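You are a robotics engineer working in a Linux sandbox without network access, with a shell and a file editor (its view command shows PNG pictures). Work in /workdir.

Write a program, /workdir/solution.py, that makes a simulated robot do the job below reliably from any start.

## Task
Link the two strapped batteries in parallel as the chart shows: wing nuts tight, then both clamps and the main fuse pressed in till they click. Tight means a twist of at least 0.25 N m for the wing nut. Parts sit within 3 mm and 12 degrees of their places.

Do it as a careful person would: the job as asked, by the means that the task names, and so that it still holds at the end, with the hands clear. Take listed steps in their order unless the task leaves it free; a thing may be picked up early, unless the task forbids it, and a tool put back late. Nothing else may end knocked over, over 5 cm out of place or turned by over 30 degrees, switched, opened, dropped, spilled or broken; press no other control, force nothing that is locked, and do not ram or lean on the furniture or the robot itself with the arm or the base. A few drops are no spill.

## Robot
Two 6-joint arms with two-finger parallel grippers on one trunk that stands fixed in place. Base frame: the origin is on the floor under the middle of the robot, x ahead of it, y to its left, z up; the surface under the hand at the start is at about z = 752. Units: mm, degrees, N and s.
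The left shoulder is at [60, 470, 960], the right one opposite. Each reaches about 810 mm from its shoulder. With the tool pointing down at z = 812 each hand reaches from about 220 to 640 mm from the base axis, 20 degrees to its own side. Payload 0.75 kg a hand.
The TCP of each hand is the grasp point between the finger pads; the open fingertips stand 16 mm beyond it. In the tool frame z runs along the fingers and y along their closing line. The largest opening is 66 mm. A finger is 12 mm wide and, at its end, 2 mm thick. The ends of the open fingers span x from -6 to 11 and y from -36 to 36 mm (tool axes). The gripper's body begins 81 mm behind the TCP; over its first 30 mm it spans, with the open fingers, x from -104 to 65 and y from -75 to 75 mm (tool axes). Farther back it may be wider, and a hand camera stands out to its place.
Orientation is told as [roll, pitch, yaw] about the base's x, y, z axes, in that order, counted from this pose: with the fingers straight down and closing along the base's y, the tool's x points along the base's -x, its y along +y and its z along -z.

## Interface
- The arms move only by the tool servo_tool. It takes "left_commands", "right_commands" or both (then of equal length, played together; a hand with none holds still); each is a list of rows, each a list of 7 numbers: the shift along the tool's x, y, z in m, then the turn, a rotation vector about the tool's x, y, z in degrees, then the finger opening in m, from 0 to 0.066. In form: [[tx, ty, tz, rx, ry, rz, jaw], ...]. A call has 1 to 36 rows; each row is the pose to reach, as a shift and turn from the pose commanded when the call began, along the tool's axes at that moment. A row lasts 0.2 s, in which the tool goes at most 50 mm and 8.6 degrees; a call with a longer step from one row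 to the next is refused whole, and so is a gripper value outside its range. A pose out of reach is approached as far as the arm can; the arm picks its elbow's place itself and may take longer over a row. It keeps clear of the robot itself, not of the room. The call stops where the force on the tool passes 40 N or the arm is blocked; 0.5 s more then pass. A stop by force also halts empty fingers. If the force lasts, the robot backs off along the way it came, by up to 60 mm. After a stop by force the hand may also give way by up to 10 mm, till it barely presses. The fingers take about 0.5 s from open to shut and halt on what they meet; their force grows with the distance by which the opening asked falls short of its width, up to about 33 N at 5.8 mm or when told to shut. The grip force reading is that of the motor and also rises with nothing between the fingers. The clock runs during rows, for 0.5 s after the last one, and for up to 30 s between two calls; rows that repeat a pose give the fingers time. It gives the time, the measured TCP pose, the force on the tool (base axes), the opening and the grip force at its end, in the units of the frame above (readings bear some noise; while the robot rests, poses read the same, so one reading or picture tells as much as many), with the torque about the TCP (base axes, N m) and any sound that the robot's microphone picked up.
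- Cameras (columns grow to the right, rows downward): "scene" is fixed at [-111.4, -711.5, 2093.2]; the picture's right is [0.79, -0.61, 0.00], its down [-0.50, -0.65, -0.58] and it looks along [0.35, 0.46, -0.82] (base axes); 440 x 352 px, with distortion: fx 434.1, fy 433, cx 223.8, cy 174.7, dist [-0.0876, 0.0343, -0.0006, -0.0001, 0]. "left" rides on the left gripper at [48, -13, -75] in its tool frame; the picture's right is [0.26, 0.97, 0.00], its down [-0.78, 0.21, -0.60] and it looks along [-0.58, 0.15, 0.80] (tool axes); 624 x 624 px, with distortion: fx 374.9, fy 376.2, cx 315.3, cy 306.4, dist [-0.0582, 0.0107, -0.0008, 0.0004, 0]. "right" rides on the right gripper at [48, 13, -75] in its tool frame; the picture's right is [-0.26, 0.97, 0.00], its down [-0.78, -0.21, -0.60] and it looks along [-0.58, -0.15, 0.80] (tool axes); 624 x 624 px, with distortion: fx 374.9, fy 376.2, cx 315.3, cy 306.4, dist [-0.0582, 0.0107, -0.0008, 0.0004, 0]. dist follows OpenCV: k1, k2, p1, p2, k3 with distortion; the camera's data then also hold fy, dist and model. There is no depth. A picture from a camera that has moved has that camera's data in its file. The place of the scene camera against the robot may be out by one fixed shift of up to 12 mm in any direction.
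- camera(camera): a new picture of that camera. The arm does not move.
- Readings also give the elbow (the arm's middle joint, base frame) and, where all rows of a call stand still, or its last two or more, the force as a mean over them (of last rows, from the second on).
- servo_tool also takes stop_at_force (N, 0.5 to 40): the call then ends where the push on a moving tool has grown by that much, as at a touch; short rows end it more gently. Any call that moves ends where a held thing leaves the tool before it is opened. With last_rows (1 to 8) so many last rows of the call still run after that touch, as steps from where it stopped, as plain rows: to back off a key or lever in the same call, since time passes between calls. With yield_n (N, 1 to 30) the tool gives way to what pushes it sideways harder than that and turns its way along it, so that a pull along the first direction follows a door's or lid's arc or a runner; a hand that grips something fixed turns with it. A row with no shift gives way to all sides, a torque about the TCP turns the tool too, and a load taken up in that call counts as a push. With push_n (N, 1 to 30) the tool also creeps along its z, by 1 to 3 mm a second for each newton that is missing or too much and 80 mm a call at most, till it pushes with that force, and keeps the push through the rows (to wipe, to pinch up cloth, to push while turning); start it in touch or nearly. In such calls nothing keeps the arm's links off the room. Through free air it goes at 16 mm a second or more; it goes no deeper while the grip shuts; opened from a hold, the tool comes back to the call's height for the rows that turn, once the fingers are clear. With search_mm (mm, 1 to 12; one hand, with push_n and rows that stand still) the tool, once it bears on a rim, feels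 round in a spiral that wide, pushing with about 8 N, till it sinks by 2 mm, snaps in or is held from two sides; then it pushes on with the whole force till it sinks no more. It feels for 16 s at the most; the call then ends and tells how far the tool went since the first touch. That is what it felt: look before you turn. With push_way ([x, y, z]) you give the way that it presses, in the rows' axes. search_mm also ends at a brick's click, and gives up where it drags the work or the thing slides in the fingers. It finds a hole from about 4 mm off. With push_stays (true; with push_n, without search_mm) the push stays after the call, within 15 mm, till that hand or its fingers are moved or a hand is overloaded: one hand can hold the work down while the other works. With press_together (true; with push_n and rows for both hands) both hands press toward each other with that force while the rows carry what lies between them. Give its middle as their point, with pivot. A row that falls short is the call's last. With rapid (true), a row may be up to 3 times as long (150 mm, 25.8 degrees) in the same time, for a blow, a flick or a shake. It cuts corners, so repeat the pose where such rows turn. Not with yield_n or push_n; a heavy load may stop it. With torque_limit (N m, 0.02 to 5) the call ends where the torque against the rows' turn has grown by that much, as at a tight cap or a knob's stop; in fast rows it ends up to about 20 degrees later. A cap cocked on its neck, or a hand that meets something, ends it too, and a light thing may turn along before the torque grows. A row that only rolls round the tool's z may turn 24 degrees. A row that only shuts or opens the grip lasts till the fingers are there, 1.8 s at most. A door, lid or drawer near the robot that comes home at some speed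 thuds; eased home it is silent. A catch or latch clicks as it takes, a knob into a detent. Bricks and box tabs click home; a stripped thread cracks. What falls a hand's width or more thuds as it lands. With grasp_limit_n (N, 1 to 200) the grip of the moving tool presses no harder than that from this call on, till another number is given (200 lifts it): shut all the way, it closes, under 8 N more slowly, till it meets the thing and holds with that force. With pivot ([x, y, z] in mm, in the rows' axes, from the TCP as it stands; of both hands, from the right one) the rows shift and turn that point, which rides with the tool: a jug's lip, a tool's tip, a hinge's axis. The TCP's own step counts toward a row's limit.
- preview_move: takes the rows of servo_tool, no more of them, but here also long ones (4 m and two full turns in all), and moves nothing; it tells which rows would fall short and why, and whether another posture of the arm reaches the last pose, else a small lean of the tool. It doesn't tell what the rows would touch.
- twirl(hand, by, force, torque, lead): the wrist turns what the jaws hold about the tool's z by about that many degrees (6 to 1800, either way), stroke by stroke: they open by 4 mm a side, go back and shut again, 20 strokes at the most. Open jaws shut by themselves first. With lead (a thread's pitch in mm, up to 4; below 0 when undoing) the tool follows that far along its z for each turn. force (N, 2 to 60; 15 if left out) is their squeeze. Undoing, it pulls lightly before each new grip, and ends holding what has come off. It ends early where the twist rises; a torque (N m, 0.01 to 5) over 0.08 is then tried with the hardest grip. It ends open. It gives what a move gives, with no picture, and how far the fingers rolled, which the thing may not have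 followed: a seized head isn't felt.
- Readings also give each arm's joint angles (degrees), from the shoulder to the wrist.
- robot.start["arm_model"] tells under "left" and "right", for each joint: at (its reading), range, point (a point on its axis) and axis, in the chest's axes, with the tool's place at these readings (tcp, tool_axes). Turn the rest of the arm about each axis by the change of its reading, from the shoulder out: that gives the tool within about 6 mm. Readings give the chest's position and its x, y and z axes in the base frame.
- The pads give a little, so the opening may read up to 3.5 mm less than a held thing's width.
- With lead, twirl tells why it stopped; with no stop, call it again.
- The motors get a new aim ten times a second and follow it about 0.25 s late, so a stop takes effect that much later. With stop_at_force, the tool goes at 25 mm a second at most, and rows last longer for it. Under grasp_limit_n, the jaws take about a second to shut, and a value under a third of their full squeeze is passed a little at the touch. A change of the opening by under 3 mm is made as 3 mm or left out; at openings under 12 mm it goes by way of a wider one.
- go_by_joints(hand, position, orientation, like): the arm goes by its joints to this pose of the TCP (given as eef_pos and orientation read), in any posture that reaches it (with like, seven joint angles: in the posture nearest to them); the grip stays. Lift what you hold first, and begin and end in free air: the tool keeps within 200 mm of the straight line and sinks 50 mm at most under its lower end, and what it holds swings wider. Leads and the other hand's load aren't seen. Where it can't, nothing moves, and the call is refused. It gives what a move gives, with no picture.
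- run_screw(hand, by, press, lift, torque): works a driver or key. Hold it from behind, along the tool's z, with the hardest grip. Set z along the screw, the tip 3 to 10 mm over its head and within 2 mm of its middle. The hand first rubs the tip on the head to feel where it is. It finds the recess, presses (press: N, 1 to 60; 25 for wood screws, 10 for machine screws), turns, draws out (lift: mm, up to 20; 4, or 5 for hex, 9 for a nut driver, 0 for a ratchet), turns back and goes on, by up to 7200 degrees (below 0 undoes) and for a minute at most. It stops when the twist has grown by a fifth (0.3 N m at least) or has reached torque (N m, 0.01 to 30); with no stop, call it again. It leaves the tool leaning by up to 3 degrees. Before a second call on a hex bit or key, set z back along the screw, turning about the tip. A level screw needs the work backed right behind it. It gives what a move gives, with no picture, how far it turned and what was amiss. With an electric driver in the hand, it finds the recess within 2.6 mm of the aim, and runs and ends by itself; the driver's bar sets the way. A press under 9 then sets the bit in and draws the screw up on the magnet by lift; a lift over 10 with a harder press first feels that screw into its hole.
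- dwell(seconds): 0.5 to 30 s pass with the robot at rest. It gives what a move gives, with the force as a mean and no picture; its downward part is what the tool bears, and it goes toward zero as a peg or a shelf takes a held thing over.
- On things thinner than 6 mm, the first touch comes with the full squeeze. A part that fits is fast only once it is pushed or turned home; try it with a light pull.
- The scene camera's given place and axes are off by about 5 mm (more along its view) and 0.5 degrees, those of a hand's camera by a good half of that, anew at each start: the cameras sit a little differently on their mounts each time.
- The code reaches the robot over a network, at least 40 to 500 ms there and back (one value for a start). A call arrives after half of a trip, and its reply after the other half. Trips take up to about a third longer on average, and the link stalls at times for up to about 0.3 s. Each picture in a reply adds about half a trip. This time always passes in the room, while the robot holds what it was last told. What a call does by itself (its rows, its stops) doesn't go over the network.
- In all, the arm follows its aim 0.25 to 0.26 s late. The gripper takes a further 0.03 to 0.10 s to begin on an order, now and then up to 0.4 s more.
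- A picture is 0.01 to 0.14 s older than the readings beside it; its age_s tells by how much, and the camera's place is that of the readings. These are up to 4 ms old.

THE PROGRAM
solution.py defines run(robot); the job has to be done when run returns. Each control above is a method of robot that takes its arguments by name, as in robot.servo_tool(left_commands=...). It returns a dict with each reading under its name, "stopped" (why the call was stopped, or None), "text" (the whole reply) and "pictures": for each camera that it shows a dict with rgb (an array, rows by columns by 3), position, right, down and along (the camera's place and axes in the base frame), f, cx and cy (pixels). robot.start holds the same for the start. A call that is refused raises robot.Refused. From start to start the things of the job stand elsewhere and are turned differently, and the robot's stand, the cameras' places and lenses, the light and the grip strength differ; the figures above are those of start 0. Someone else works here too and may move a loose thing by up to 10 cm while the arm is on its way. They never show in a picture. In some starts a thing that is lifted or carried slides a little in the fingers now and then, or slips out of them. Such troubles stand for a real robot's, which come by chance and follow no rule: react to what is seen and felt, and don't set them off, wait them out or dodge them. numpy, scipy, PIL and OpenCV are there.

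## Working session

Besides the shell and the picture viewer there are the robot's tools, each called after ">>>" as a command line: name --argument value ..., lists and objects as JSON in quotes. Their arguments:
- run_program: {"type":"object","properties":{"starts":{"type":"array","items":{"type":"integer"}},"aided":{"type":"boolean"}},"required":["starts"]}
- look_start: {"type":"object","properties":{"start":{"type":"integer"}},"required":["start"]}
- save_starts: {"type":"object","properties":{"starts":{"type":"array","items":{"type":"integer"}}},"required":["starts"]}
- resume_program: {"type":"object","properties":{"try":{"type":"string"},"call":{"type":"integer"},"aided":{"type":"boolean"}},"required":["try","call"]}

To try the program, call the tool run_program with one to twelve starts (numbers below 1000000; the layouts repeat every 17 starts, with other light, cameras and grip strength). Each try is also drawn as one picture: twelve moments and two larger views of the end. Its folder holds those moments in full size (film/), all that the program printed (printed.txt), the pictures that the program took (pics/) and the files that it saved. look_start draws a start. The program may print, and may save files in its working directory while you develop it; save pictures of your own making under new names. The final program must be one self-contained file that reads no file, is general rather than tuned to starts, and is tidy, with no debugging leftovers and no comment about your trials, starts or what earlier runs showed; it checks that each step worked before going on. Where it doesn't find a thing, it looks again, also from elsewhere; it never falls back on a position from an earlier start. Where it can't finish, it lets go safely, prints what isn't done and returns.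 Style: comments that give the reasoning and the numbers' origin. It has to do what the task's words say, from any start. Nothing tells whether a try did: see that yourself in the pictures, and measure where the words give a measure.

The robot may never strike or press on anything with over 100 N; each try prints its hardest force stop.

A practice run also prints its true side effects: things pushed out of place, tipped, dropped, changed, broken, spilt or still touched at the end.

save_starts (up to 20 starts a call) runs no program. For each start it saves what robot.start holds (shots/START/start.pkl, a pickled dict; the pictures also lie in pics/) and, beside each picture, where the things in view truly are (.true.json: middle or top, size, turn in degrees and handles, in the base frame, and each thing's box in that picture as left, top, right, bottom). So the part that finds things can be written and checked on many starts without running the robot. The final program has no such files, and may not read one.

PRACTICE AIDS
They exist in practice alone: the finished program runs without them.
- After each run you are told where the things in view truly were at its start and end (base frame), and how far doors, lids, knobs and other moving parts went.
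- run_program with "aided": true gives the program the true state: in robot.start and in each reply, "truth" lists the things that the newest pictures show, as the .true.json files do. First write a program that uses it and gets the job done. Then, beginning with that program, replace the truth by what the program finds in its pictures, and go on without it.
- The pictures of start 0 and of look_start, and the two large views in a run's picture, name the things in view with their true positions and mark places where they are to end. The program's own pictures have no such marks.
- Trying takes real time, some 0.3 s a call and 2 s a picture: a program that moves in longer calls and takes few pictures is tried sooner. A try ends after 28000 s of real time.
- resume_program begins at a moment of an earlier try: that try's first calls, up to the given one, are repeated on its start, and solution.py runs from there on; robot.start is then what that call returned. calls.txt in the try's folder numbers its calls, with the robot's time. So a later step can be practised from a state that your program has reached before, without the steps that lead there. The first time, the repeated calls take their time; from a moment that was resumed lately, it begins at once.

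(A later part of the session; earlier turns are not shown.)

```bash
cd /workdir; cat src/p8*
```

```text
# ------------------------------------------------------------------ the wing nuts
# A nut rests 11 mm over the washer on the stud's tip and seats 6.5 turns (8 mm) lower. From there its
# twist grows by 0.024 N m a degree, so the 0.25 N m that are asked take 11 degrees.
# Angles of the wings and of the hand count clockwise, the way that tightens, from the shoulder's direction.

NUT_REST, NUT_SEAT = 11.0, 2.8
NUT_GRIP, NUT_PAD = Z * 19.5, np.array([3.5, 0.0, 10.0])        # the pads cover the wings' ends
NUT_JAW = NUT.width + NUT.play
FORK_JAW, FORK_ENTRY, FORK_ROLL = 26.0, 150.0, 103.0            # half a turn and 26 degrees of play
STROKE_JAW, STROKE_CORNER = 36.0, np.array([-2.0, 0.0, FINGER_TIP_Z])
STROKE_VIEW = (1, -24, 18, 40)                                  # as stroke_pose takes it
WRENCH_TILT = 55.0
TWIST = 0.45        # N m as read: the 0.25 that are asked, 0.12 for the wrist's friction, and a margin


def rolled(tool, angle):
    return tool @ upright(0 * Z, angle)


def wing_angle(arm, nut, least):
    return (bearing(arm, nut[:3, 3]) - heading(nut[:3, 0]) - least) % 180 + least


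class Nuts(Links):
    def nut_hold(self, arm, found, place):
        """The hold on a nut's wing tips that suits both where it lies and the stud."""
        over = at(self.bank, place + Z * 17) + NUT_GRIP

        def hold(yaw, tilt):
            tool = aimed(NUT_GRIP, yaw, tilt, 0, NUT_PAD)
            poses = [found @ tool] + [aimed(over, bearing(arm, over) + swing, tilt, 0, NUT_PAD) for swing in (15, -15)]
            return Hold(tool, sum(self.strain(arm, one) for one in poses) + (tilt / 100) ** 2)
        return easiest(hold(yaw, tilt) for yaw in (90, -90) for tilt in range(0, 58, 3))

    def any_hold(self, arm, found):
        """The easiest hold on an upright nut, by its wing tips or across its hub."""
        tools = [aimed(NUT_GRIP, yaw, tilt, 0, NUT_PAD) for yaw in (90, -90) for tilt in range(-30, 51, 10)]
        tools += [aimed(Z * 7, yaw, tilt, 0, PAD) for yaw in (0, 180) for tilt in range(-10, 31, 10)]
        return easiest(Hold(tool, self.strain(arm, found @ tool) + (1 + tool[2, 2]) / 3) for tool in tools)

    def fallen_hold(self, arm, found):
        """The hold on a fallen nut's wing tips. One that leans far over from the wings' side is best: the
        hand can then swing to the other side and so stand the nut up."""
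        def hold(yaw, tilt):
            tool = inv(FALLEN) @ low_hold(-15 * Y, yaw, tilt)
            return Hold(tool, self.strain(arm, found @ tool) + (tool[2, 2] > -0.3) * EASY + (tilt / 150) ** 2)
        return easiest(hold(yaw, tilt) for yaw in (90, -90) for tilt in range(-42, 55, 6))

    def free_spots(self, arm):
        """Places on the table that the latest pictures show bare, with room for the open fingers."""
        spots = np.array([(x, y * arm.side, self.table) for x in range(300, 521, 44) for y in range(200, 561, 40)])
        return [spot for spot in spots[self.on_table(arm, spots)]
                if any(view.plain(spot, 50) for view in self.table_views[arm])]

    def lay_out_nut(self, arm, place):
        """Takes a nut that can't go to the stud as it lies, and sets it down better."""
        held = self.try_fetch(arm, NUT, lambda found: self.any_hold(arm, found), (AWKWARD,))
        if held is None:
            held = self.fetch(arm, FALLEN_NUT, lambda found: self.fallen_hold(arm, found))
        # Let go at a slant of up to 24 degrees, a nut falls onto its base; it would topple from 44 on.
        rests = [(pose(Z * HUB_RADIUS * np.sin(np.radians(slant)), turn(X * slant)), slant / 40) for slant in (0, 12, 24)]
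        options = [(self.strain(arm, upright(spot, yaw) @ rest @ inv(held)) + cost, upright(spot, yaw), rest)
                   for spot in self.free_spots(arm) for yaw in range(0, 360, 30) for rest, cost in rests + [(FALLEN, 4)]]
        options = sorted(options, key=lambda one: one[0])[:40]
        if not options or options[0][0] > AWKWARD:
            raise Trouble("there is no room to set a wing nut down")
        _, spot, rest = min(options, key=lambda one: one[0] + (
            self.fallen_hold(arm, one[1] @ FALLEN) if one[2] is FALLEN else self.nut_hold(arm, one[1], place)).strain)
        note("lay out", spot[:3, 3], heading(spot[:3, 0]), turn_of(rest[:3, :3]), len(options))
        self.set_down(arm, NUT, held, spot @ rest)

    def fetch_nut(self, arm, place):
        for _ in range(4):
            held = self.try_fetch(arm, NUT, lambda found: self.nut_hold(arm, found, place), (EASY,))
            if held is not None:
                return held
            self.lay_out_nut(arm, place)
        raise Trouble("no wing nut was picked up")

    def start_nut(self, arm, place):
        """Fetches a nut, feels it onto a stud and gives it the first turn under a light press."""
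        held = self.fetch_nut(arm, place)
        # The hand starts 15 degrees short of facing outward, to end as far beyond it.
        yaw = bearing(arm, at(self.bank, place)) + 15 + 90 * np.sign(held[1, 0])
        goal = upright(at(self.bank, place), yaw)
        self.carry(arm, held, shifted(goal, Z * 30))
        held, _ = self.lower_onto(arm, NUT, held, goal, lambda view: upright(at(self.near(view, place), place), yaw),
                                  STUD_HEIGHT, NUT_REST + 1.2)
        note("engage from a", wing_angle(arm, arm.tool @ held, 0))
        pressed, centre = shifted(arm.tool, -Z * 2), at(arm.tool, held[:3, 3])
        arm.go(*[turned_about(pressed, centre, -Z * angle) for angle in range(0, 31, 5)], free=False)
        arm.ease()
        nut = levelled(arm.tool @ held)
        self.let_go(arm, NUT.play, 20)
        return nut

    def see_nut(self, arm, view, nut, doubt=1.0):
        """The pose of a nut on a stud, turned any way and near where it last was."""
        guesses = [upright(nut[:3, 3], yaw) for yaw in range(0, 180, 15)]
        fit = view.find(NUT.shape, guesses, spread(doubt, doubt, doubt, 1, 1, 5), 1)
        note("." if fit.share > 0.6 and doubt == 1 else "nut", round(fit.share, 2), int(fit.count), fit.pose[:3, 3] - nut[:3, 3], "h", at(inv(self.bank), fit.pose[:3, 3])[2], "a", wing_angle(arm, fit.pose, 0), "true", truth_a(arm, fit.pose))
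        if fit.share < 0.4:
            raise Trouble("a wing nut is no longer on its stud")
        return levelled(fit.pose)

    # -------------------------------------------------------------- near studs

    def enter_fork(self, arm, nut):
        """Lowers the open fingers on both sides of a nut, till their tips are 5 mm over the lug's barrel.
        Gives the row there, and the roll from it at which they stand between the wings."""
        def fork(height):
            tip = np.r_[nut[:2, 3], washer + height]
            options = (aimed(tip, bearing(arm, tip), tilt, 0, Z * FINGER_TIP_Z) for tilt in range(0, 31, 2))
            return next(tool for tool in options if stretch(arm.hand, tool) < EASY_STRETCH - 5)
        washer, place = self.bank[2, 3], stud(arm, -1)
        self.move(arm, fork(48), jaw=NUT_JAW, speed=20)
        view = self.look(arm)
        nut, washer = self.see_nut(arm, view, nut, 2.0), at(self.near(view, place), place)[2]
        self.move(arm, fork(48), fork(18), speed=8)
        arm.settle(fork(18), Z * FINGER_TIP_Z)
        note("fork", change_to(fork(18), arm.tool))
        base, start = arm.last, wing_angle(arm, nut, FORK_ENTRY - FORK_ROLL) - FORK_ENTRY
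        arm.roll(base, 0, start, NUT_JAW)
        return base, start

    def fork_down(self, arm, nut):
        """Runs a nut down and tightens it with the wrist's roll: the half-open fingers stand between the
        wings like a fork, and open to roll back."""
        for _ in range(3):
            base, start = self.enter_fork(arm, nut)
            tight = False
            for stroke in range(16):
                arm.grip(FORK_JAW)
                if arm.roll(base, start, FORK_ROLL, FORK_JAW, torque_limit=0.35):
                    note("stopped", stroke, arm.joints, arm.torque, arm.opening)
                    tight = self.tighten(arm)
                    break
                arm.grip(NUT_JAW)
                start = -FORK_ROLL
                arm.roll(base, FORK_ROLL, start, NUT_JAW)
            arm.grip(NUT_JAW)
            self.rise(arm, 30)
            if tight:
                return True
        return False

    def tighten(self, arm):
        """Rolls the fork on in small steps, from where it is free of the wings, till it bears the twist.
        A jolt can end a fast roll too, but the readings at rest don't show jolts."""
        base = arm.last
        arm.roll(base, 0, -30, FORK_JAW)
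        twists = []
        for angle in range(-24, 61, 6):
            if arm.roll(base, angle - 6, angle, FORK_JAW):
                return False
            twists.append(arm.torque[2])
            if twists[-1] - max(twists[0], 0) > TWIST:
                break
        note("tighten", angle, np.array(twists), arm.joints, arm.force, arm.opening)
        arm.roll(base, angle, angle - 25, FORK_JAW)
        return twists[-1] - max(twists[0], 0) > TWIST

    # -------------------------------------------------------------- far studs
    # They are only reached with the hand tilted far out, where it can't roll round the stud. There the
    # left finger pokes a wing outward and the right one sweeps the next across, a quarter turn each.

    def stroke_pose(self, arm, nut, finger, out, left, up):
        """The tool with the outer corner of one finger (1 left, -1 right) at a place beside the nut.
        Sideways it swings about the shoulder, so that only the first joint moves."""
        centre = nut[:3, 3]
        yaw, distance = bearing(arm, centre), norm((centre - shoulder(arm.hand))[:2])
        # The least tilt from 45 degrees on with which the end of a poke is well in reach.
        end = np.r_[centre[:2], self.bank[2, 3] + 20] + way(yaw) * 14
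        tilt = next((tilt for tilt in range(45, 55) if stretch(arm.hand, aimed(end, yaw, tilt, 0, STROKE_CORNER)) < 586), 55)
        tool = aimed(centre + way(yaw) * out + Z * up, yaw, tilt, 0, STROKE_CORNER)
        return turned_about(tool, shoulder(arm.hand), Z * np.degrees((left - finger * STROKE_JAW / 2) / (distance + out)))

    def stroke(self, arm, nut, last, close):
        """Plays the stroke that suits the wings' angle. Gives its name."""
        # In a quick sideways move the soft first joint trails by this much.
        lag = 17 * (norm((nut[:3, 3] - shoulder(arm.hand))[:2]) / 660) ** 2
        angle = wing_angle(arm, nut, 48)
        if angle < 143:
            name, entry = "poke", (1, -20, 11.5, 17)
            path = (1, -13, 11.5, 13), (1, -3, 11.5, 13), (1, 14, 9 - 0.55 * lag, 13)
        else:
            name, entry = "sweep", (-1, 12 if angle < 190 else -9, -24, 15)
            path = ((-1, entry[1], -11, 15), (-1, -13, lag - 1, 15), (-1, -13, lag + 8, 15), (-1, -12, lag + 8, 15),
                    (-1, -4, 12 + 0.6 * lag, 15), (-1, -19, 12, 17), (1, -21, 11.5, 17), (1, -20, 11.5, 17))
        if last in (name, None) or angle > 190:
            entry = self.stroke_pose(arm, nut, *entry)
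            above = self.within_reach(arm, shifted(entry, Z * 22))
            self.rise(arm, above[2, 3] - arm.tool[2, 3])
            self.move(arm, above, entry, jaw=STROKE_JAW, speed=12)
        # The arm is stiff outward: a poke that meets a seated nut has to stop at the touch.
        options = {"free": False, "stop_at_force": 22} if name == "poke" and close else {"free": name == "sweep"}
        arm.go(*[self.stroke_pose(arm, nut, *point) for point in path], speed=9, **options)
        return name

    def wrench_pose(self, arm, nut, angle, limits):
        """The tool across the wings, turned by an angle: by a swing as far as the reach allows, then by
        a roll, which turns the line of the fingers by 0.8 of itself."""
        swing = np.clip(angle, *limits)
        yaw = bearing(arm, nut[:3, 3]) - swing
        tool = rolled(aimed(0 * Z, yaw, WRENCH_TILT), (angle - swing) / 0.8)
        return shifted(tool, at(nut, NUT_GRIP) + 5 * way(yaw) - at(tool, NUT_PAD))

    def wrench(self, arm, nut):
        """Shuts the fingers on the wings and swings the hand on. With the wings at 88 to 165 degrees to the
        hand, friction on their ends or the squeeze on their faces gives 0.5 N m or more. Beyond a swing of
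        27 degrees a finger would stand on the lug's barrel. Gives the twist that the nut bore."""
        def fits(swing):
            tool = self.wrench_pose(arm, nut, swing, (-90, 90))
            return stretch(arm.hand, tool) < 590 and self.gap(tool) > 4
        limits = [sense * next((swing for swing in range(15, 27, 2) if not fits(sense * (swing + 2))), 27)
                  for sense in (-1, 1)]
        least, most = limits[0] - 16, limits[1] + 32
        angle = wing_angle(arm, nut, least + 82)
        start = np.clip(np.clip(angle - 120, limits[0], limits[1] - 20), angle - 160, angle - 92)
        start = np.clip(start, least, most)
        end = min(start + np.clip(angle - start - 75, 10, 30), most)
        note("wrench", limits, "a", angle, "from", start, "to", end)
        entry = self.wrench_pose(arm, nut, start, limits)
        above = self.within_reach(arm, shifted(entry, Z * 25))
        self.rise(arm, above[2, 3] - arm.tool[2, 3])
        self.move(arm, above, jaw=NUT_JAW + 4, speed=20)
        self.move(arm, entry, speed=8)
        arm.settle(entry, NUT_PAD, 1.5, 2)
        arm.grip(0)
        note("shut", arm.opening, change_to(entry, arm.tool), arm.force, arm.torque)
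        arm.go(*[self.wrench_pose(arm, nut, step, limits) for step in np.linspace(start, end, 8)], spin=4, free=False)
        note("swung", arm.opening, change_to(arm.aim, arm.tool), arm.force, arm.torque)
        twist = arm.torque[2] + np.cross(arm.tool[:3, 3] - nut[:3, 3], arm.force)[2] / 1000
        arm.grip(NUT_JAW - 2)
        self.rise(arm, 25)
        self.move(arm, self.stroke_pose(arm, nut, *STROKE_VIEW), speed=20)
        return twist

    def stroke_down(self, arm, nut):
        """Runs a nut down stroke by stroke, and wrenches it where a stroke falls short. It is tight when
        it has borne the twist, or when it has been wrenched 25 degrees against a good part of that."""
        def turned():
            nonlocal nut
            before, nut = nut, self.see_nut(arm, self.look(arm), nut)
            return (heading(before[:3, 0]) - heading(nut[:3, 0]) + 35) % 180 - 35
        self.move(arm, self.stroke_pose(arm, nut, *STROKE_VIEW), speed=15)
        nut = self.see_nut(arm, self.look(arm), nut, 2.0)
        last, total, wrenched = None, 0, 0
        for _ in range(60):
            last = self.stroke(arm, nut, last, self.retry or total > 1700)
            gain = turned()
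            note(last if gain < 9 else '.', last, gain, total, wing_angle(arm, nut, 0))
            if gain > 8:
                total, wrenched = total + gain, 0
                continue
            twist, gain = self.wrench(arm, nut), turned()
            note("gain", gain, twist)
            last, total, wrenched = None, total + gain, wrenched + gain if twist > TWIST / 2 else 0
            if twist > TWIST and gain > -5 or wrenched > 25:
                return True
        return False

    def nut_on(self, arm, place):
        """The pose of the nut on a stud, at any height of its thread, or None."""
        self.travel(arm, self.viewing(arm, at(self.bank, place + Z * 12), 50), 66)
        view = self.look(arm)
        guesses = [upright(at(self.bank, place + Z * height), yaw) for height in (4, 10) for yaw in range(0, 180, 15)]
        fit = view.find(NUT.shape, guesses, spread(1.5, 1.5, 2.5, 1, 1, 5), 1)
        height = at(inv(self.near(view, place)), fit.pose[:3, 3])[2]
        note("nut on", fit.share, fit.count, height, wing_angle(arm, fit.pose, 0), truth_a(arm, fit.pose))
        return (levelled(fit.pose), height) if fit.share > 0.5 else (None, None)

    def fit_nut(self, arm, end):
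        place = stud(arm, end)
        nut = self.nut_on(arm, place)[0] if self.retry else None
        if nut is None:
            nut = self.start_nut(arm, place)
        tight = self.stroke_down(arm, nut) if end > 0 else self.fork_down(arm, nut)
        self.rise(arm, 15)
        nut, height = self.nut_on(arm, place)
        if not tight or nut is None or height > (NUT_REST + NUT_SEAT) / 2:
            raise Trouble("the wing nut did not run down tight")
        self.occupy(place, WING_TIP, NUT_SEAT + WING_TOP)
        self.park(arm)
```

```bash
cd /workdir; cat src/p3*; cat dev/drop.py dev/use.sh dev/all.py dev/s.sh dev/build.py
```

```text
# ------------------------------------------------------------------ the things' shapes (mm)
# Sizes were measured from calibrated close-up pictures of the parts.

# The battery pair's frame: between the four studs, level with the washers' tops; the + end is at -x.
STUD_X, POST_X, TERMINAL_Y = 135.0, 75.0, 100.0
STUD_HEIGHT, POST_HEIGHT = 13.0, 17.0
TABLE_BELOW_WASHERS = 182.0


def plus_sign(long, half):
    arm = np.array([(long, -half), (long, half), (half, half)])
    return np.concatenate([arm @ turn(Z * -90 * k)[:2, :2] for k in range(4)])


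def battery_shape():
    shape = Shape(4.0)
    plus = plus_sign(13.8, 3.3)
    for y in (TERMINAL_Y, -TERMINAL_Y):
        for end in (1, -1):
            stud, post = np.array([end * STUD_X, y, 0]), np.array([end * POST_X, y, 0])
            shape.rim(stud, Z, 10.72, YELLOW, wall=0, step=2.5)
            shape.cone(stud, stud + Z * 11.8, 4.04, 4.04, UNYELLOW, step=2.5)
            shape.cone(post, post + Z * 16, 7.9, 7.9, HIDDEN).rim(post + Z * 16, Z, 7.9, LIGHT, LIGHT, step=2.5)
        shape.mark(rectangle(-141, -64.5, y - 15.2, y + 15.2, -0.25), RED, [0, 2])
        shape.mark(rectangle(-149.9, -55.5, y - 6, y + 6, -0.25), RED, [1, 3])
        shape.mark(np.c_[plus + [-STUD_X, y + 55], np.full(12, -1.7)], RED, step=3)
        shape.mark(rectangle(STUD_X - 3.45, STUD_X + 3.45, y + 41.1, y + 68.9, -1.7), LIGHT, step=3)
        shape.mark(rectangle(-12.5, 13.1, y - 70, y + 70, 11), BLUE, [1, 3], step=8)
    return shape


FINGER_TIP_Z = 16.0
FINGER_TIP_X = (0.0, 10.0)


def finger_shape(opening):
    """Both fingers in the tool's frame. Their inner faces lean, so that the tips meet first."""
    shape = Shape()
    far, near = (np.array([x, 0, FINGER_TIP_Z]) for x in FINGER_TIP_X)
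    far_root, near_root = far + [-14.7, 4.0, -40], near + [8.0, 18.1, -40]
    wedge = np.array([far, near, far + 2.6 * (far_root - far), near + 1.5 * (near_root - near),
                      near + [9.2, 5.6, -56], far + [-38, 45, -104], near + [9, 45, -104], near + [9, 10, -104]])
    bulge = box((0, near[0] + 12), (6, 42), (-40, -85))
    for mirror in ([1, 1, 1], [1, -1, 1]):
        def put(points):
            return (points + Y * opening / 2) * mirror
        for a, b, out in ((far, near, Z), (far, far_root, -X - Y), (near + 0.3 * Y, near_root, X + Y)):
            shape.line(put(a + 0.05 * (b - a)), put(b - 0.05 * (b - a)), out * mirror, DARK, step=2.0)
        shape.block(put(wedge), HIDDEN, HIDDEN).block(put(bulge), HIDDEN, HIDDEN)
    return shape


# A ring lug: under the ring's middle, with x toward the cable.
LUG_PLATE, SLEEVE_AXIS, SLEEVE_RADIUS, SLEEVE_X = 1.8, 5.8, 6.45, (24.3, 52.3)


def lug_shape(kind):
    start, end = (np.array([x, 0, SLEEVE_AXIS]) for x in SLEEVE_X)
    shape = Shape(2.0).rim(Z * LUG_PLATE, Z, 10.6, ANY, ANY, arc=(42, 318))
    shape.rim(Z * LUG_PLATE, Z, 4.65, ANY, ANY, wall=-1, step=1.5)
    shape.mark(rectangle(9, 19, -6.8, 6.8, LUG_PLATE), ANY, [0, 2])
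    shape.cone(start - 5.3 * X, start, 6.0, 6.0, ANY).cone(start, end, SLEEVE_RADIUS, SLEEVE_RADIUS, kind)
    return shape.rim(start, -X, SLEEVE_RADIUS, kind, kind, step=1.5).rim(end, X, SLEEVE_RADIUS, kind, HIDDEN, step=1.5)


# A wing nut: under its hole, with x along the wings.
HUB_RADIUS, HUB_HEIGHT, WING_TIP, WING_TOP, WING_HALF = 8.5, 11.2, 18.9, 22.9, 1.9


def nut_shape():
    top = Z * HUB_HEIGHT
    shape = Shape(1.5).cone(0 * Z, top, HUB_RADIUS, HUB_RADIUS, ANY).rim(top, Z, HUB_RADIUS, ANY, ANY)
    shape.rim(top, Z, 4.43, DARK, DARK, wall=-1, step=1.0).rim(0 * Z, -Z, HUB_RADIUS, ANY, HIDDEN)
    wing = ((5.3, HUB_HEIGHT), (12.0, WING_TOP), (WING_TIP, WING_TOP), (18.65, 11.55), (7.0, 1.3))
    for end in (1, -1):
        shape.block([(end * x, y, z) for x, z in wing for y in (-WING_HALF, WING_HALF)], ANY, ANY,
                    keep=lambda points: (points[:, 2] > HUB_HEIGHT + 0.4) | (abs(points[:, 0]) > HUB_RADIUS))
    return shape


# A push-on clamp: under its cap, with x toward the cable.
CAP_RADIUS, CAP_HEIGHT = 15.4, 24.0


def clamp_shape(kind):
    shoulder_z = Z * (CAP_HEIGHT - 2.3)
    shape = Shape(2.5).cone(0 * Z, shoulder_z, CAP_RADIUS, CAP_RADIUS, kind)
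    shape.rim(shoulder_z, Z, CAP_RADIUS, kind, HIDDEN).rim(0 * Z, -Z, CAP_RADIUS, kind, HIDDEN)
    shape.cone((12, 0, 8.7), (44, 0, 8.7), 7.05, 7.05, HIDDEN).cone((18, 0, 8.7), (44, 0, 8.7), 7.05, 7.05, kind)
    sign = plus_sign(6.4, 1.53) if kind == RED else rectangle(-6.4, 6.4, -1.53, 1.53, 0)[:, :2]
    return shape.mark(np.c_[sign, np.full(len(sign), CAP_HEIGHT)], LIGHT, step=1.5)


# The fuse: its middle, with x along it.
FUSE_RADIUS, FUSE_HALF, LABEL_HALF = 11.1, 29.0, 17.85


def fuse_shape():
    shape = Shape(2.5).cone(-X * LABEL_HALF, X * LABEL_HALF, 10.6, 10.6, YELLOW)
    for end in (X, -X):
        shape.cone(end * LABEL_HALF, end * FUSE_HALF, FUSE_RADIUS, FUSE_RADIUS, ANY)
        shape.rim(end * FUSE_HALF, end, FUSE_RADIUS, ANY, ANY).band(end * LABEL_HALF, end, 10.7, YELLOW)
    return shape


# The fuse holder: the middle of its box's top, with y along the fuse and the feed cable toward -x.
HOLDER_HEIGHT, CLIP_FLOOR, CLIP_TOP, CLIP_Y = 22.0, 3.0, 19.5, (18.25, 29.45)


def holder_shape():
    shape = Shape(2.0).block(box((-29.7, 29.7), (-50.1, 50.1), (-HOLDER_HEIGHT - 1, 0)), DARK, HIDDEN, step=5)
    for end in (1, -1):
        ys = end * np.array(CLIP_Y)
        shape.rim((21, end * 42.5, 1.7), Z, 3.9, LIGHT, wall=0, step=1.5)
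        for side in (1, -1):
            leaf = ((11.65, 0), (13.7, 0), (14.1, CLIP_TOP), (12.5, CLIP_TOP))
            shape.block([(side * x, y, z) for x, z in leaf for y in ys], RED, HIDDEN,
                        keep=lambda points: (abs(points[:, 0]) > 13) | (points[:, 2] > 10))
        shape.block(box((-7.15, 7.15), (end * 30.6, end * 32.7), (0, 16)), RED, HIDDEN)
        shape.block(box((-11.65, 11.65), ys, (0, CLIP_FLOOR)), HIDDEN, HIDDEN)
    return shape


def circle(radius, height, angles=range(0, 360, 30)):
    return [radius * way(angle) + Z * height for angle in angles]


# What the search needs to know of a part: its colour, points of it that show this colour, points
# beside it that don't, its pose when it lies on the level z = 0, and the turn that leaves it alike.
# The fingers read its width when they hold it, and open wider by the play to take it.
Part = namedtuple("Part", "name shape colour inside outside rest period width play")

BATTERIES = battery_shape()
BATTERY_BODY = Shape().block(box((-165, 165), (-186, 186), (-TABLE_BELOW_WASHERS, -4)), HIDDEN, HIDDEN)
NUT = Part("wing nut", nut_shape(), DARK, [(0, 0, 10)], circle(23, 5, range(0, 360, 10)), pose(), 180, 37, 11)
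FUSE = Part("fuse", fuse_shape(), YELLOW, [(0, 0, 0), (12, 0, 0), (-12, 0, 0)],
            [(26, 0, 4), (-26, 0, 4)], pose(Z * FUSE_RADIUS), 180, 21.5, 14)
HOLDER = Part("fuse holder", holder_shape(), DARK, [(0, 42, 0), (0, -42, 0), (-20, 0, 0)],
              [(0, 68, -HOLDER_HEIGHT), (0, -68, -HOLDER_HEIGHT)], pose(Z * HOLDER_HEIGHT), 180, 0, 0)
LUGS = {kind: Part(name + " lug", lug_shape(kind), kind, [(x, 0, SLEEVE_AXIS) for x in (30, 42, 54, 66)],
                   circle(7.5, LUG_PLATE) + [(14, 0, LUG_PLATE)], pose(Z * 0.6), 360, 11.5, 18)
        for name, kind in (("red", RED), ("black", DARK))}
CLAMPS = {kind: Part(name + " clamp", clamp_shape(kind), kind, circle(11, 20, range(0, 360, 60)) + [(35, 0, 8.7)],
                     circle(30, 10, range(60, 301, 30)), pose(), 360, 31, 15)
          for name, kind in (("red", RED), ("black", DARK))}
# A nut that has fallen over lies on its hub's upper rim and on its wings' tips, which point to -y.
FALLEN = pose(Z * 12.8, turn(X * 119))
FALLEN_NUT = NUT._replace(name="fallen nut", inside=[(0, 0, 5)], outside=at(inv(FALLEN), circle(30, 0)),
                          rest=FALLEN, period=360)
# On the batteries' dark tops, a dark part is told by its bare metal or its white sign.
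ON_DARK = {NUT.name: NUT._replace(colour=LIGHT, inside=circle(6.5, HUB_HEIGHT, (90, 270))),
           FALLEN_NUT.name: FALLEN_NUT._replace(colour=LIGHT),
           LUGS[DARK].name: LUGS[DARK]._replace(colour=LIGHT, inside=circle(7.5, LUG_PLATE, range(0, 360, 60)),
                                                outside=circle(16, 0, range(60, 301, 60)) + [(42, 0, SLEEVE_AXIS)]),
           CLAMPS[DARK].name: CLAMPS[DARK]._replace(colour=LIGHT, inside=[(0, 0, CAP_HEIGHT)],
                                                    outside=circle(11, CAP_HEIGHT))}


def rested(part, frame):
    """The pose, turned so that the part lies as it does on a level."""
    return pose(frame[:3, 3], (levelled(frame) @ part.rest)[:3, :3])
import random
WHICH='link nut clamp fuse'
def main(job,r):
    rnd=random.Random(int(r.start['left_eef_pos'][0]*1000));orig=Rig.play;st={'budget':None,'name':''}
    def where():
        r.camera(camera='scene');b=job.bank[:3,3]
        return [(*[int(v) for v in np.array(t['centre'])-[b[0],b[1],0]],t.get('yaw'),t.get('tilt')) for t in r.truth if st['name'] in t['name'] and 'rest' not in t['name'] and 'holder' not in t['name']]
    def play(self,paths,free=True,**options):
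        arm,rows=next(iter(paths.items()))
        if st['budget'] is not None and arm in job.sources and free and not options and arm.opening>5:
            k=st['budget']
            if len(rows)<=k: st['budget']-=len(rows)
            else:
                st['budget']=None
                orig(self,{arm:rows[:k]+[row._replace(jaw=arm.opening+12) for row in rows[k:k+2]]})
                arm.grip(0);self.call('dwell',seconds=2)
                print('DROP',st['name'],'at',(rows[k].aim[:3,3]-job.bank[:3,3]*[1,1,0]).round().tolist(),'->',where())
                return 'held thing left the tool (injected)'
        return orig(self,paths,free,**options)
    Rig.play=play
    def quick_nut(arm,end):
        place=stud(arm,end)
        if (job.nut_on(arm,place)[0] if job.retry else None) is None: job.start_nut(arm,place)
        if job.nut_on(arm,place)[0] is None: raise Trouble('nut not on')
        job.occupy(place,WING_TIP,NUT_REST+WING_TOP);job.park(arm)
    fails=0
    for name,step,*a in job.steps():
        kind=next((k for k in ('link','nut','clamp','fuse') if k in name),None)
        st['name']={'link':name.split()[1]+' ring','nut':'wing nut','clamp':name.split()[1]+' push','fuse':'main fuse',None:''}[kind]
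        st['budget']=rnd.randrange({'link':42,'nut':32}.get(kind,38)) if kind and kind in WHICH and (kind!='nut' or a[1]>0 or rnd.random()<.5) else None
        n=r.n;ok=job.attempt(name,quick_nut if kind=='nut' else step,*a)
        print('RESULT',name,'ok' if ok else 'FAILED '+str(where()),r.n-n,'' if st['budget'] is None else 'nodrop')
        if not ok and kind is None: return
#!/bin/bash
# use.sh EXP [RUN CALL]
R=None; [ -n "$2" ] && R="'$(basename $(ls -d /workdir/runs/$2*))'"
cat > /workdir/solution.py <<F
import sys; sys.path.insert(0,'/workdir/dev')
from harness import *
$(cat /workdir/dev/$1.py)
def run(robot): launch(robot,main,$R,${3:-0})
F
def main(job,r):
    undone=[step[0] for step in dropwhile(lambda step: job.attempt(*step), job.steps())]
    print("Not done: " + "; ".join(undone) + "." if undone else "All done.")
#!/bin/bash
# short summary of runs
for R in /workdir/runs/${1}*; do echo "## $(basename $R) $(tail -1 $R/out.txt)"; grep -i 'trouble\|Not done\|All done\|Error\|REFUSED\|not taken\|thud\|left the tool\|blocked\|out of reach\|passed its limit\|not clear\|crack' $R/out.txt | cut -c1-${2:-150} | head -${3:-12}; done
import re,glob,os
s=''.join(open(f).read() for f in sorted(glob.glob('/workdir/src/p[0-9]*.py'),key=lambda f:int(os.path.basename(f)[1:].split('_')[0])))
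s=re.sub(r'^ *note\(.*\n','',s,flags=re.M)
compile(s,'solution','exec')
open('/workdir/solution.py','w').write(s)
print(len(s.splitlines()),'lines; long:',[i+1 for i,l in enumerate(s.splitlines()) if len(l)>120])
```

```bash
cd /workdir; ls runs | tail -14; R=$(ls -d runs/052*130*); grep -n "joint 5\|fell short" $R/out.txt | head; cat src/p1*; cat dev/t27.py
```

```text
051_start117
051_start118
052_start119
052_start120
052_start121
052_start122
052_start123
052_start127
052_start129
052_start130
052_start131
052_start132
052_start134
052_start135
119:[436 t621]   < servo_tool left hand out of reach, approached as far as the arm can: row 22 (row 22: joint 5 at its end (1 is at the shoulder); short by 2.0 mm and 7.0 degrees)
120:[436 t628] Trouble with the nut on the left - stud: the left arm fell short of a pose.
121:[438 t629]   < servo_tool left hand out of reach, approached as far as the arm can: row 1 (row 1: joint 5 at its end (1 is at the shoulder); short by 8.0 mm and 0.0 degrees)
123:[439 t630]   < servo_tool left hand out of reach, approached as far as the arm can: row 1 (row 1: joint 5 at its end (1 is at the shoulder); short by 6.0 mm and 0.0 degrees)
125:[440 t631]   < servo_tool left hand out of reach, approached as far as the arm can: row 2 (row 2: joint 5 at its end (1 is at the shoulder); short by 8.0 mm and 1.0 degrees)
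127:[441 t632]   < servo_tool left hand out of reach, approached as far as the arm can: row 2 (row 2: joint 5 at its end (1 is at the shoulder); short by 7.0 mm and 1.0 degrees)
138:[464 t671]   < servo_tool left hand out of reach, approached as far as the arm can: row 25 (row 25: joint 5 at its end (1 is at the shoulder); short by 7.0 mm and 7.0 degrees)
139:[464 t679] Trouble with the nut on the left - stud: the left arm fell short of a pose.
140:[466 t680]   < servo_tool left hand out of reach, approached as far as the arm can: row 1 (row 1: joint 5 at its end (1 is at the shoulder); short by 7.0 mm and 0.0 degrees)
142:[467 t681]   < servo_tool left hand out of reach, approached as far as the arm can: row 1 (row 1: joint 5 at its end (1 is at the shoulder); short by 8.0 mm and 0.0 degrees)
from collections import namedtuple
from copy import copy
from itertools import chain, dropwhile

import cv2
import numpy as np
from scipy.optimize import least_squares, minimize
from scipy.spatial import ConvexHull
from scipy.spatial.transform import Rotation

# ------------------------------------------------------------------ poses
# A pose is a 4 x 4 matrix (mm). A small change of one is six numbers: a shift (mm) and a turn
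# about its own origin (a rotation vector in degrees), both along the outer frame's axes.

X, Y, Z = np.eye(3)
HANDS = ("left", "right")
SIDE = {"left": 1.0, "right": -1.0}
DOWN = np.diag([-1.0, 1.0, -1.0])       # the tool's axes at orientation [0, 0, 0]
inv = np.linalg.inv
norm = np.linalg.norm


def unit(v):
    return v / np.maximum(norm(v, axis=-1, keepdims=True), 1e-9)


def turn(vector):
    return Rotation.from_rotvec(vector, degrees=True).as_matrix()


def turn_of(rotation):
    return Rotation.from_matrix(rotation).as_rotvec(degrees=True)


def pose(place=(0, 0, 0), rotation=np.eye(3)):
    result = np.eye(4)
    result[:3, :3], result[:3, 3] = rotation, place
    return result


def upright(place, yaw=0.0):
    return pose(place, turn(Z * yaw))


def at(frame, points):
    return np.asarray(points, float) @ frame[:3, :3].T + frame[:3, 3]


def shifted(frame, shift):
    return pose(frame[:3, 3] + shift, frame[:3, :3])


def nudged(frame, change):
    return pose(frame[:3, 3] + change[:3], turn(change[3:]) @ frame[:3, :3])


def change_to(start, end):
    return np.r_[end[:3, 3] - start[:3, 3], turn_of(end[:3, :3] @ start[:3, :3].T)]


def turned_about(frame, point, vector):
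    rotation = turn(vector)
    return pose(point + rotation @ (frame[:3, 3] - point), rotation @ frame[:3, :3])


def heading(vector):
    return np.degrees(np.arctan2(vector[1], vector[0]))


def way(yaw):
    return turn(Z * yaw)[:, 0]


def wrap(angle, period=360.0):
    return (angle + period / 2) % period - period / 2


def angle_between(a, b):
    return np.degrees(np.arccos(np.clip(unit(a) @ unit(b), -1, 1)))


def in_axes(covariance, rotation):
    """The covariance of a pose change, given along the rotation's axes, in the outer frame's."""
    both = np.kron(np.eye(2), rotation)
    return both @ covariance @ both.T


def carried(covariance, offset):
    """The covariance of a pose change, told about a point this far from its origin."""
    lever = np.eye(6)
    lever[:3, 3:] = np.cross(np.radians(np.eye(3)), offset).T
    return lever @ covariance @ lever.T


def spread(*sigmas):
    return np.diag(np.square(sigmas, dtype=float))


# ------------------------------------------------------------------ the arms' kinematics
# Lengths and joint ranges from robot.start["arm_model"]; the joint that never moves is left out.

UPPER_ARM, FOREARM, WRIST_TO_TCP = np.array([60.0, 0.0, 300.0]), 300.0, 199.7
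FULL_REACH = norm(UPPER_ARM) + FOREARM
JOINT_LOW = np.array([-175, -104, 2, -175, -105, -175])
JOINT_HIGH = np.array([175, 70, 178, 175, 126, 175])


def shoulder(hand):
    return np.array([60.0, 470.0 * SIDE[hand], 960.0])


def _about_y(angle):
    return np.array([[np.cos(angle), 0, np.sin(angle)], [0, 1, 0], [-np.sin(angle), 0, np.cos(angle)]])


def _about_z(angle):
    return np.array([[np.cos(angle), -np.sin(angle), 0], [np.sin(angle), np.cos(angle), 0], [0, 0, 1]])


def forward(hand, joints):
    q, sense = np.radians(joints), -SIDE[hand]
    upper = _about_z(sense * q[0]) @ _about_y(q[1])
    lower = upper @ _about_y(q[2])
    tool = lower @ _about_z(sense * q[3]) @ _about_y(q[4]) @ _about_z(sense * q[5])
    return pose(shoulder(hand) + upper @ UPPER_ARM + lower[:, 2] * FOREARM + tool[:, 2] * WRIST_TO_TCP, tool)


def stretch(hand, tool):
    """The distance from the shoulder to the wrist."""
    return norm(tool[:3, 3] - tool[:3, 2] * WRIST_TO_TCP - shoulder(hand))


def backward(hand, tool, like=None):
    """The joints for a pose, elbow up; beyond the reach, those of the stretched arm.
    The wrist bends forward, unless the joints given as like show that it has turned over."""
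    wrist = tool[:3, 3] - tool[:3, 2] * WRIST_TO_TCP - shoulder(hand)
    upper, crank, sense = norm(UPPER_ARM), np.arctan2(UPPER_ARM[0], UPPER_ARM[2]), -SIDE[hand]
    bend = np.arccos(np.clip((wrist @ wrist - upper ** 2 - FOREARM ** 2) / (2 * upper * FOREARM), -1, 1))
    swing = np.arctan2(wrist[1], wrist[0])
    lean = (np.arctan2(norm(wrist[:2]), wrist[2]) - crank
            - np.arctan2(FOREARM * np.sin(bend), upper + FOREARM * np.cos(bend)))
    rest = (_about_z(swing) @ _about_y(lean + bend + crank)).T @ tool[:3, :3]
    joints = np.degrees([sense * swing, lean, bend + crank, sense * np.arctan2(rest[1, 2], rest[0, 2]),
                         np.arccos(np.clip(rest[2, 2], -1, 1)), sense * np.arctan2(rest[2, 1], -rest[2, 0])])
    if like is not None and abs(wrap(joints[3] - like[3])) > 90:
        joints[3:] = wrap(joints[3] + 180), -joints[4], wrap(joints[5] + 180)
    return joints


def aimed(place, yaw=0.0, tilt=0.0, lean=0.0, point=(0, 0, 0)):
    """A tool pose with a point of the tool at a place. The fingers point down and close across the
    heading yaw; tilt swings them out along that heading, and lean to its left."""
    rotation = turn(Z * yaw) @ turn(X * lean) @ turn(-Y * tilt) @ DOWN
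    return pose(place - rotation @ point, rotation)


def levelled(frame):
    return upright(frame[:3, 3], heading(frame[:3, 0]))
from harness import *
run=sorted(glob.glob(f'/workdir/runs/{sys.argv[1]}*'))[0];h=sys.argv[2]
S=set()
for x in sys.argv[3:]: S|=set(range(int(x.split('-')[0]),int(x.split('-')[-1])+1))
for n,name,a,r in records(run+'/log2.pkl'):
    if n in S and name not in('camera','dwell'):
        print(n,name[:5],len(a.get(h+'_commands',[])),np.round(r[h+'_eef_pos']).astype(int),np.round(r[h+'_orientation']).astype(int),np.round(np.delete(r[h+'_joint angles'],2)).astype(int),r[h+'_gripper_width'],(r['stopped'] or '')[:30],'OOR' if 'out of reach' in r['text'] else '')
```

```bash
cd /workdir; R=$(ls -d runs/052*130*); sed -n 105,122p $R/out.txt | cut -c1-200; python dev/t27.py 052_start130 left 425-445
```

```text
[388 t551] scan wing nut [(0.2, array([611., -92.])), (0.11, array([610.,  93.])), (-0.01, array([524., -84.]))]
[391 t556] scan wing nut [(0.42, array([ 619., -192.])), (0.38, array([ 634., -203.])), (0.3, array([ 553., -186.]))]
[394 t561] scan wing nut [(-0.01, array([518., -63.])), (-0.02, array([514., -75.])), (-0.03, array([518., -86.]))]
[397 t567] again wing nut 0.32 55 [ 3.9 -0.3 -7.9 -0.3 -0.4 -4.6]
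[400 t569] again wing nut 0.37 60 [ 1.4  0.1 -9.4 -0.4 -0.7 -7.2]
[403 t573] again wing nut 0.27 47 [ 4.3 -0.5 -0.3  0.1  0.5  1.9]
[406 t578] scan wing nut [(0.69, array([346., 171.])), (0.37, array([352., 670.])), (0.37, array([303., 132.]))]
[409 t585] again wing nut 0.74 132 [ 1.4 -1.5 -1.7  1.   0.2  0.3]
[412 t588] take 0.69 121.79 [-0.4  -0.41 -0.22  0.35  0.17 -0.15]
[415 t592] at grasp [-1.13 -1.03 -0.12  0.63  0.39 -0.1 ] [  32.4   38.1  100.7   37.2   54.9 -128.5] [-2.1  2.   1.9]
[419 t595] lay out [432.   240.   739.52] 90.0 [0. 0. 0.] 40
[427 t609] laid [ 1.53 -0.47 -2.02 -0.13 -0.17  0.18] [0.2 0.5 2.7]
[432 t616] scan wing nut [(0.33, array([293., 132.])), (0.33, array([585., 454.])), (0.31, array([357., 719.]))]
[435 t621] scan wing nut [(0.63, array([433., 241.])), (0.41, array([487., 369.])), (0.4, array([496., 390.]))]
[436 t621]   < servo_tool left hand out of reach, approached as far as the arm can: row 22 (row 22: joint 5 at its end (1 is at the shoulder); short by 2.0 mm and 7.0 degrees)
[436 t628] Trouble with the nut on the left - stud: the left arm fell short of a pose.
[438 t629]   < servo_tool left hand out of reach, approached as far as the arm can: row 1 (row 1: joint 5 at its end (1 is at the shoulder); short by 8.0 mm and 0.0 degrees)
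[438 t630] not risen [  3.42  -1.68 -44.9   -0.08   0.06   0.01] [ 1.2 -0.8 -0.9]
425 servo 1 [438 242 761] [  0 -31 -90] [  18   35  109   52   38 -114] 15.8  
426 servo 1 [438 242 761] [  0 -31 -90] [  18   35  109   52   38 -114] 15.8  
427 servo 1 [438 242 761] [  0 -31 -90] [  18   35  109   52   38 -113] 15.8  
428 servo 1 [438 242 760] [  0 -31 -90] [  18   35  109   52   38 -113] 29.4  
429 servo 5 [436 246 803] [  0 -31 -90] [  18   28  110   46   42 -107] 29.8  
430 servo 14 [ 339  334 1044] [-2 15 -1] [22  0 95  7 99 21] 65.7  
433 servo 3 [ 397  256 1031] [-2 16 -1] [ 28  17  75   9 102  28] 65.7  
436 servo 34 [ 415  259 1016] [ -29  -28 -128] [  23   36   54   20  126 -106] 47.9  OOR
437 servo 1 [ 415  259 1016] [ -29  -28 -128] [  23   36   54   20  126 -106] 61.7  
438 servo 5 [ 415  259 1016] [ -29  -28 -128] [  23   36   53   20  126 -106] 61.7  OOR
439 servo 5 [ 415  259 1016] [ -29  -28 -128] [  23   36   53   20  126 -106] 61.7  OOR
440 servo 5 [ 415  259 1018] [ -29  -28 -128] [  23   36   54   20  126 -105] 61.7  OOR
441 servo 5 [ 414  259 1019] [ -29  -28 -127] [  23   36   54   20  126 -105] 61.7  OOR
442 servo 19 [ 328  428 1075] [-2 -1  0] [  8 -18 105   2  91   7] 61.7  
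443 servo 15 [579  43 994] [ -1 -46 -39] [39 38 58  2 39 -1] 65.7  
```

```bash
cd /workdir; for r in 046 047 048 049 050; do n=$(ls -d runs/${r}* | wc -l); echo "run $r: $n starts"; for R in runs/${r}*; do grep -H "Trouble with" $R/out.txt | cut -c1-170 | sed 's/out.txt//' | head -3; done; done | cut -c1-170
```

```text
run 046: 4 starts
runs/046_start11/:[55 t87] Trouble with the red link on the right + stud: the right arm was stopped: stopped in row 4 (right hand): the held thing left the tool; t
runs/046_start11/:[124 t256] Trouble with the red link on the right + stud: the red lug was not picked up.
runs/046_start11/:[193 t430] Trouble with the red link on the right + stud: the red lug was not picked up.
runs/046_start15/:[136 t201] Trouble with the black link on the right - stud: the free black lug was not picked up.
runs/046_start15/:[148 t221] Trouble with the black link on the right - stud: the free black lug was not picked up.
runs/046_start15/:[160 t240] Trouble with the black link on the right - stud: the free black lug was not picked up.
runs/046_start2/:[456 t730] Trouble with the nut on the right - stud: the right arm was stopped: stopped in row 4 (right hand): the force on the tool passed its li
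runs/046_start2/:[517 t862] Trouble with the nut on the right - stud: the wing nut slipped out.
runs/046_start2/:[561 t936] Trouble with the nut on the right - stud: the wing nut was not picked up.
run 047: 4 starts
runs/047_start11/:[82 t125] Trouble with the red link: the free red lug was not picked up.
runs/047_start11/:[98 t159] Trouble with the red link: the free red lug was not picked up.
runs/047_start11/:[114 t193] Trouble with the red link: the free red lug was not picked up.
runs/047_start15/:[262 t446] Trouble with the nut on the right - stud: the wing nut was not picked up.
runs/047_start15/:[350 t595] Trouble with the nut on the right - stud: the wing nut was not picked up.
runs/047_start15/:[410 t693] Trouble with the nut on the right - stud: the wing nut was not picked up.
runs/047_start8/:[184 t246] Trouble with the black link: the black lug would not go over its stud.
runs/047_start8/:[246 t353] Trouble with the black link: the black lug was not picked up.
runs/047_start8/:[311 t470] Trouble with the black link: the black lug was not picked up.
run 048: 8 starts
runs/048_start11/:[864 t1398] Trouble with the nut on the left + stud: the left arm was stopped: stopped in row 17 (left hand): the force on the tool passed its li
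runs/048_start11/:[1133 t1854] Trouble with the fuse: the fuse would not go onto its seat.
runs/048_start15/:[189 t276] Trouble with the black link: the free black lug was not picked up.
runs/048_start15/:[269 t436] Trouble with the black link: the black lug was not picked up.
runs/048_start15/:[352 t592] Trouble with the black link: the black lug was not picked up.
runs/048_start18/:[794 t1476] Trouble with the black clamp: the black clamp was not seen on its post.
runs/048_start21/:[345 t453] Trouble with the nut on the right - stud: the wing nut did not run down tight.
runs/048_start21/:[389 t516] Trouble with the nut on the right - stud: the wing nut did not run down tight.
runs/048_start21/:[693 t961] Trouble with the nut on the right + stud: the wing nut did not run down tight.
runs/048_start22/:[446 t625] Trouble with the nut on the right + stud: the wing nut did not run down tight.
runs/048_start22/:[475 t664] Trouble with the nut on the right + stud: the wing nut did not run down tight.
runs/048_start22/:[504 t703] Trouble with the nut on the right + stud: the wing nut did not run down tight.
runs/048_start23/:[773 t1219] Trouble with the nut on the left + stud: the fallen nut was not picked up.
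runs/048_start23/:[923 t1478] Trouble with the nut on the left + stud: the fallen nut was not picked up.
runs/048_start23/:[1073 t1739] Trouble with the nut on the left + stud: the fallen nut was not picked up.
runs/048_start24/:[248 t361] Trouble with the black link: the left arm was stopped: stopped in row 5 (left hand): the force on the tool passed its limit at 43 N (t
runs/048_start24/:[640 t896] Trouble with the black link: the black lug did not stay on its stud.
runs/048_start24/:[1007 t1401] Trouble with the black link: the black lug was not picked up.
run 049: 1 starts
run 050: 12 starts
runs/050_start36/:[898 t1201] Trouble with the black clamp: the black clamp would not go onto its seat.
runs/050_start36/:[1007 t1344] Trouble with the fuse: the right arm fell short of a pose.
runs/050_start38/:[188 t264] Trouble with the black link: the black lug did not stay on its stud.
runs/050_start38/:[268 t417] Trouble with the black link: the black lug was not picked up.
runs/050_start38/:[329 t512] Trouble with the black link: the free black lug was not picked up.
runs/050_start46/:[973 t1692] Trouble with the fuse: the left arm was stopped: stopped in row 3 (left hand): the force on the tool passed its limit at 40 N (the re
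runs/050_start48/:[1053 t1725] Trouble with the fuse: the right arm was stopped: stopped in row 11 (right hand): the held thing left the tool; the commanded pose i
runs/050_start48/:[1156 t1874] Trouble with the fuse: the fuse was not picked up.
runs/050_start48/:[1259 t2022] Trouble with the fuse: the fuse was not picked up.
runs/050_start49/:[204 t282] Trouble with the nut on the right - stud: the right arm was stopped: stopped in row 20 (right hand): the held thing left the tool; the
runs/050_start49/:[474 t688] Trouble with the nut on the right + stud: the right arm fell short of a pose.
runs/050_start49/:[631 t967] Trouble with the nut on the right + stud: the fallen nut was not picked up.
runs/050_start50/:[904 t1237] Trouble with the black clamp: the black clamp would not go onto its seat.
```

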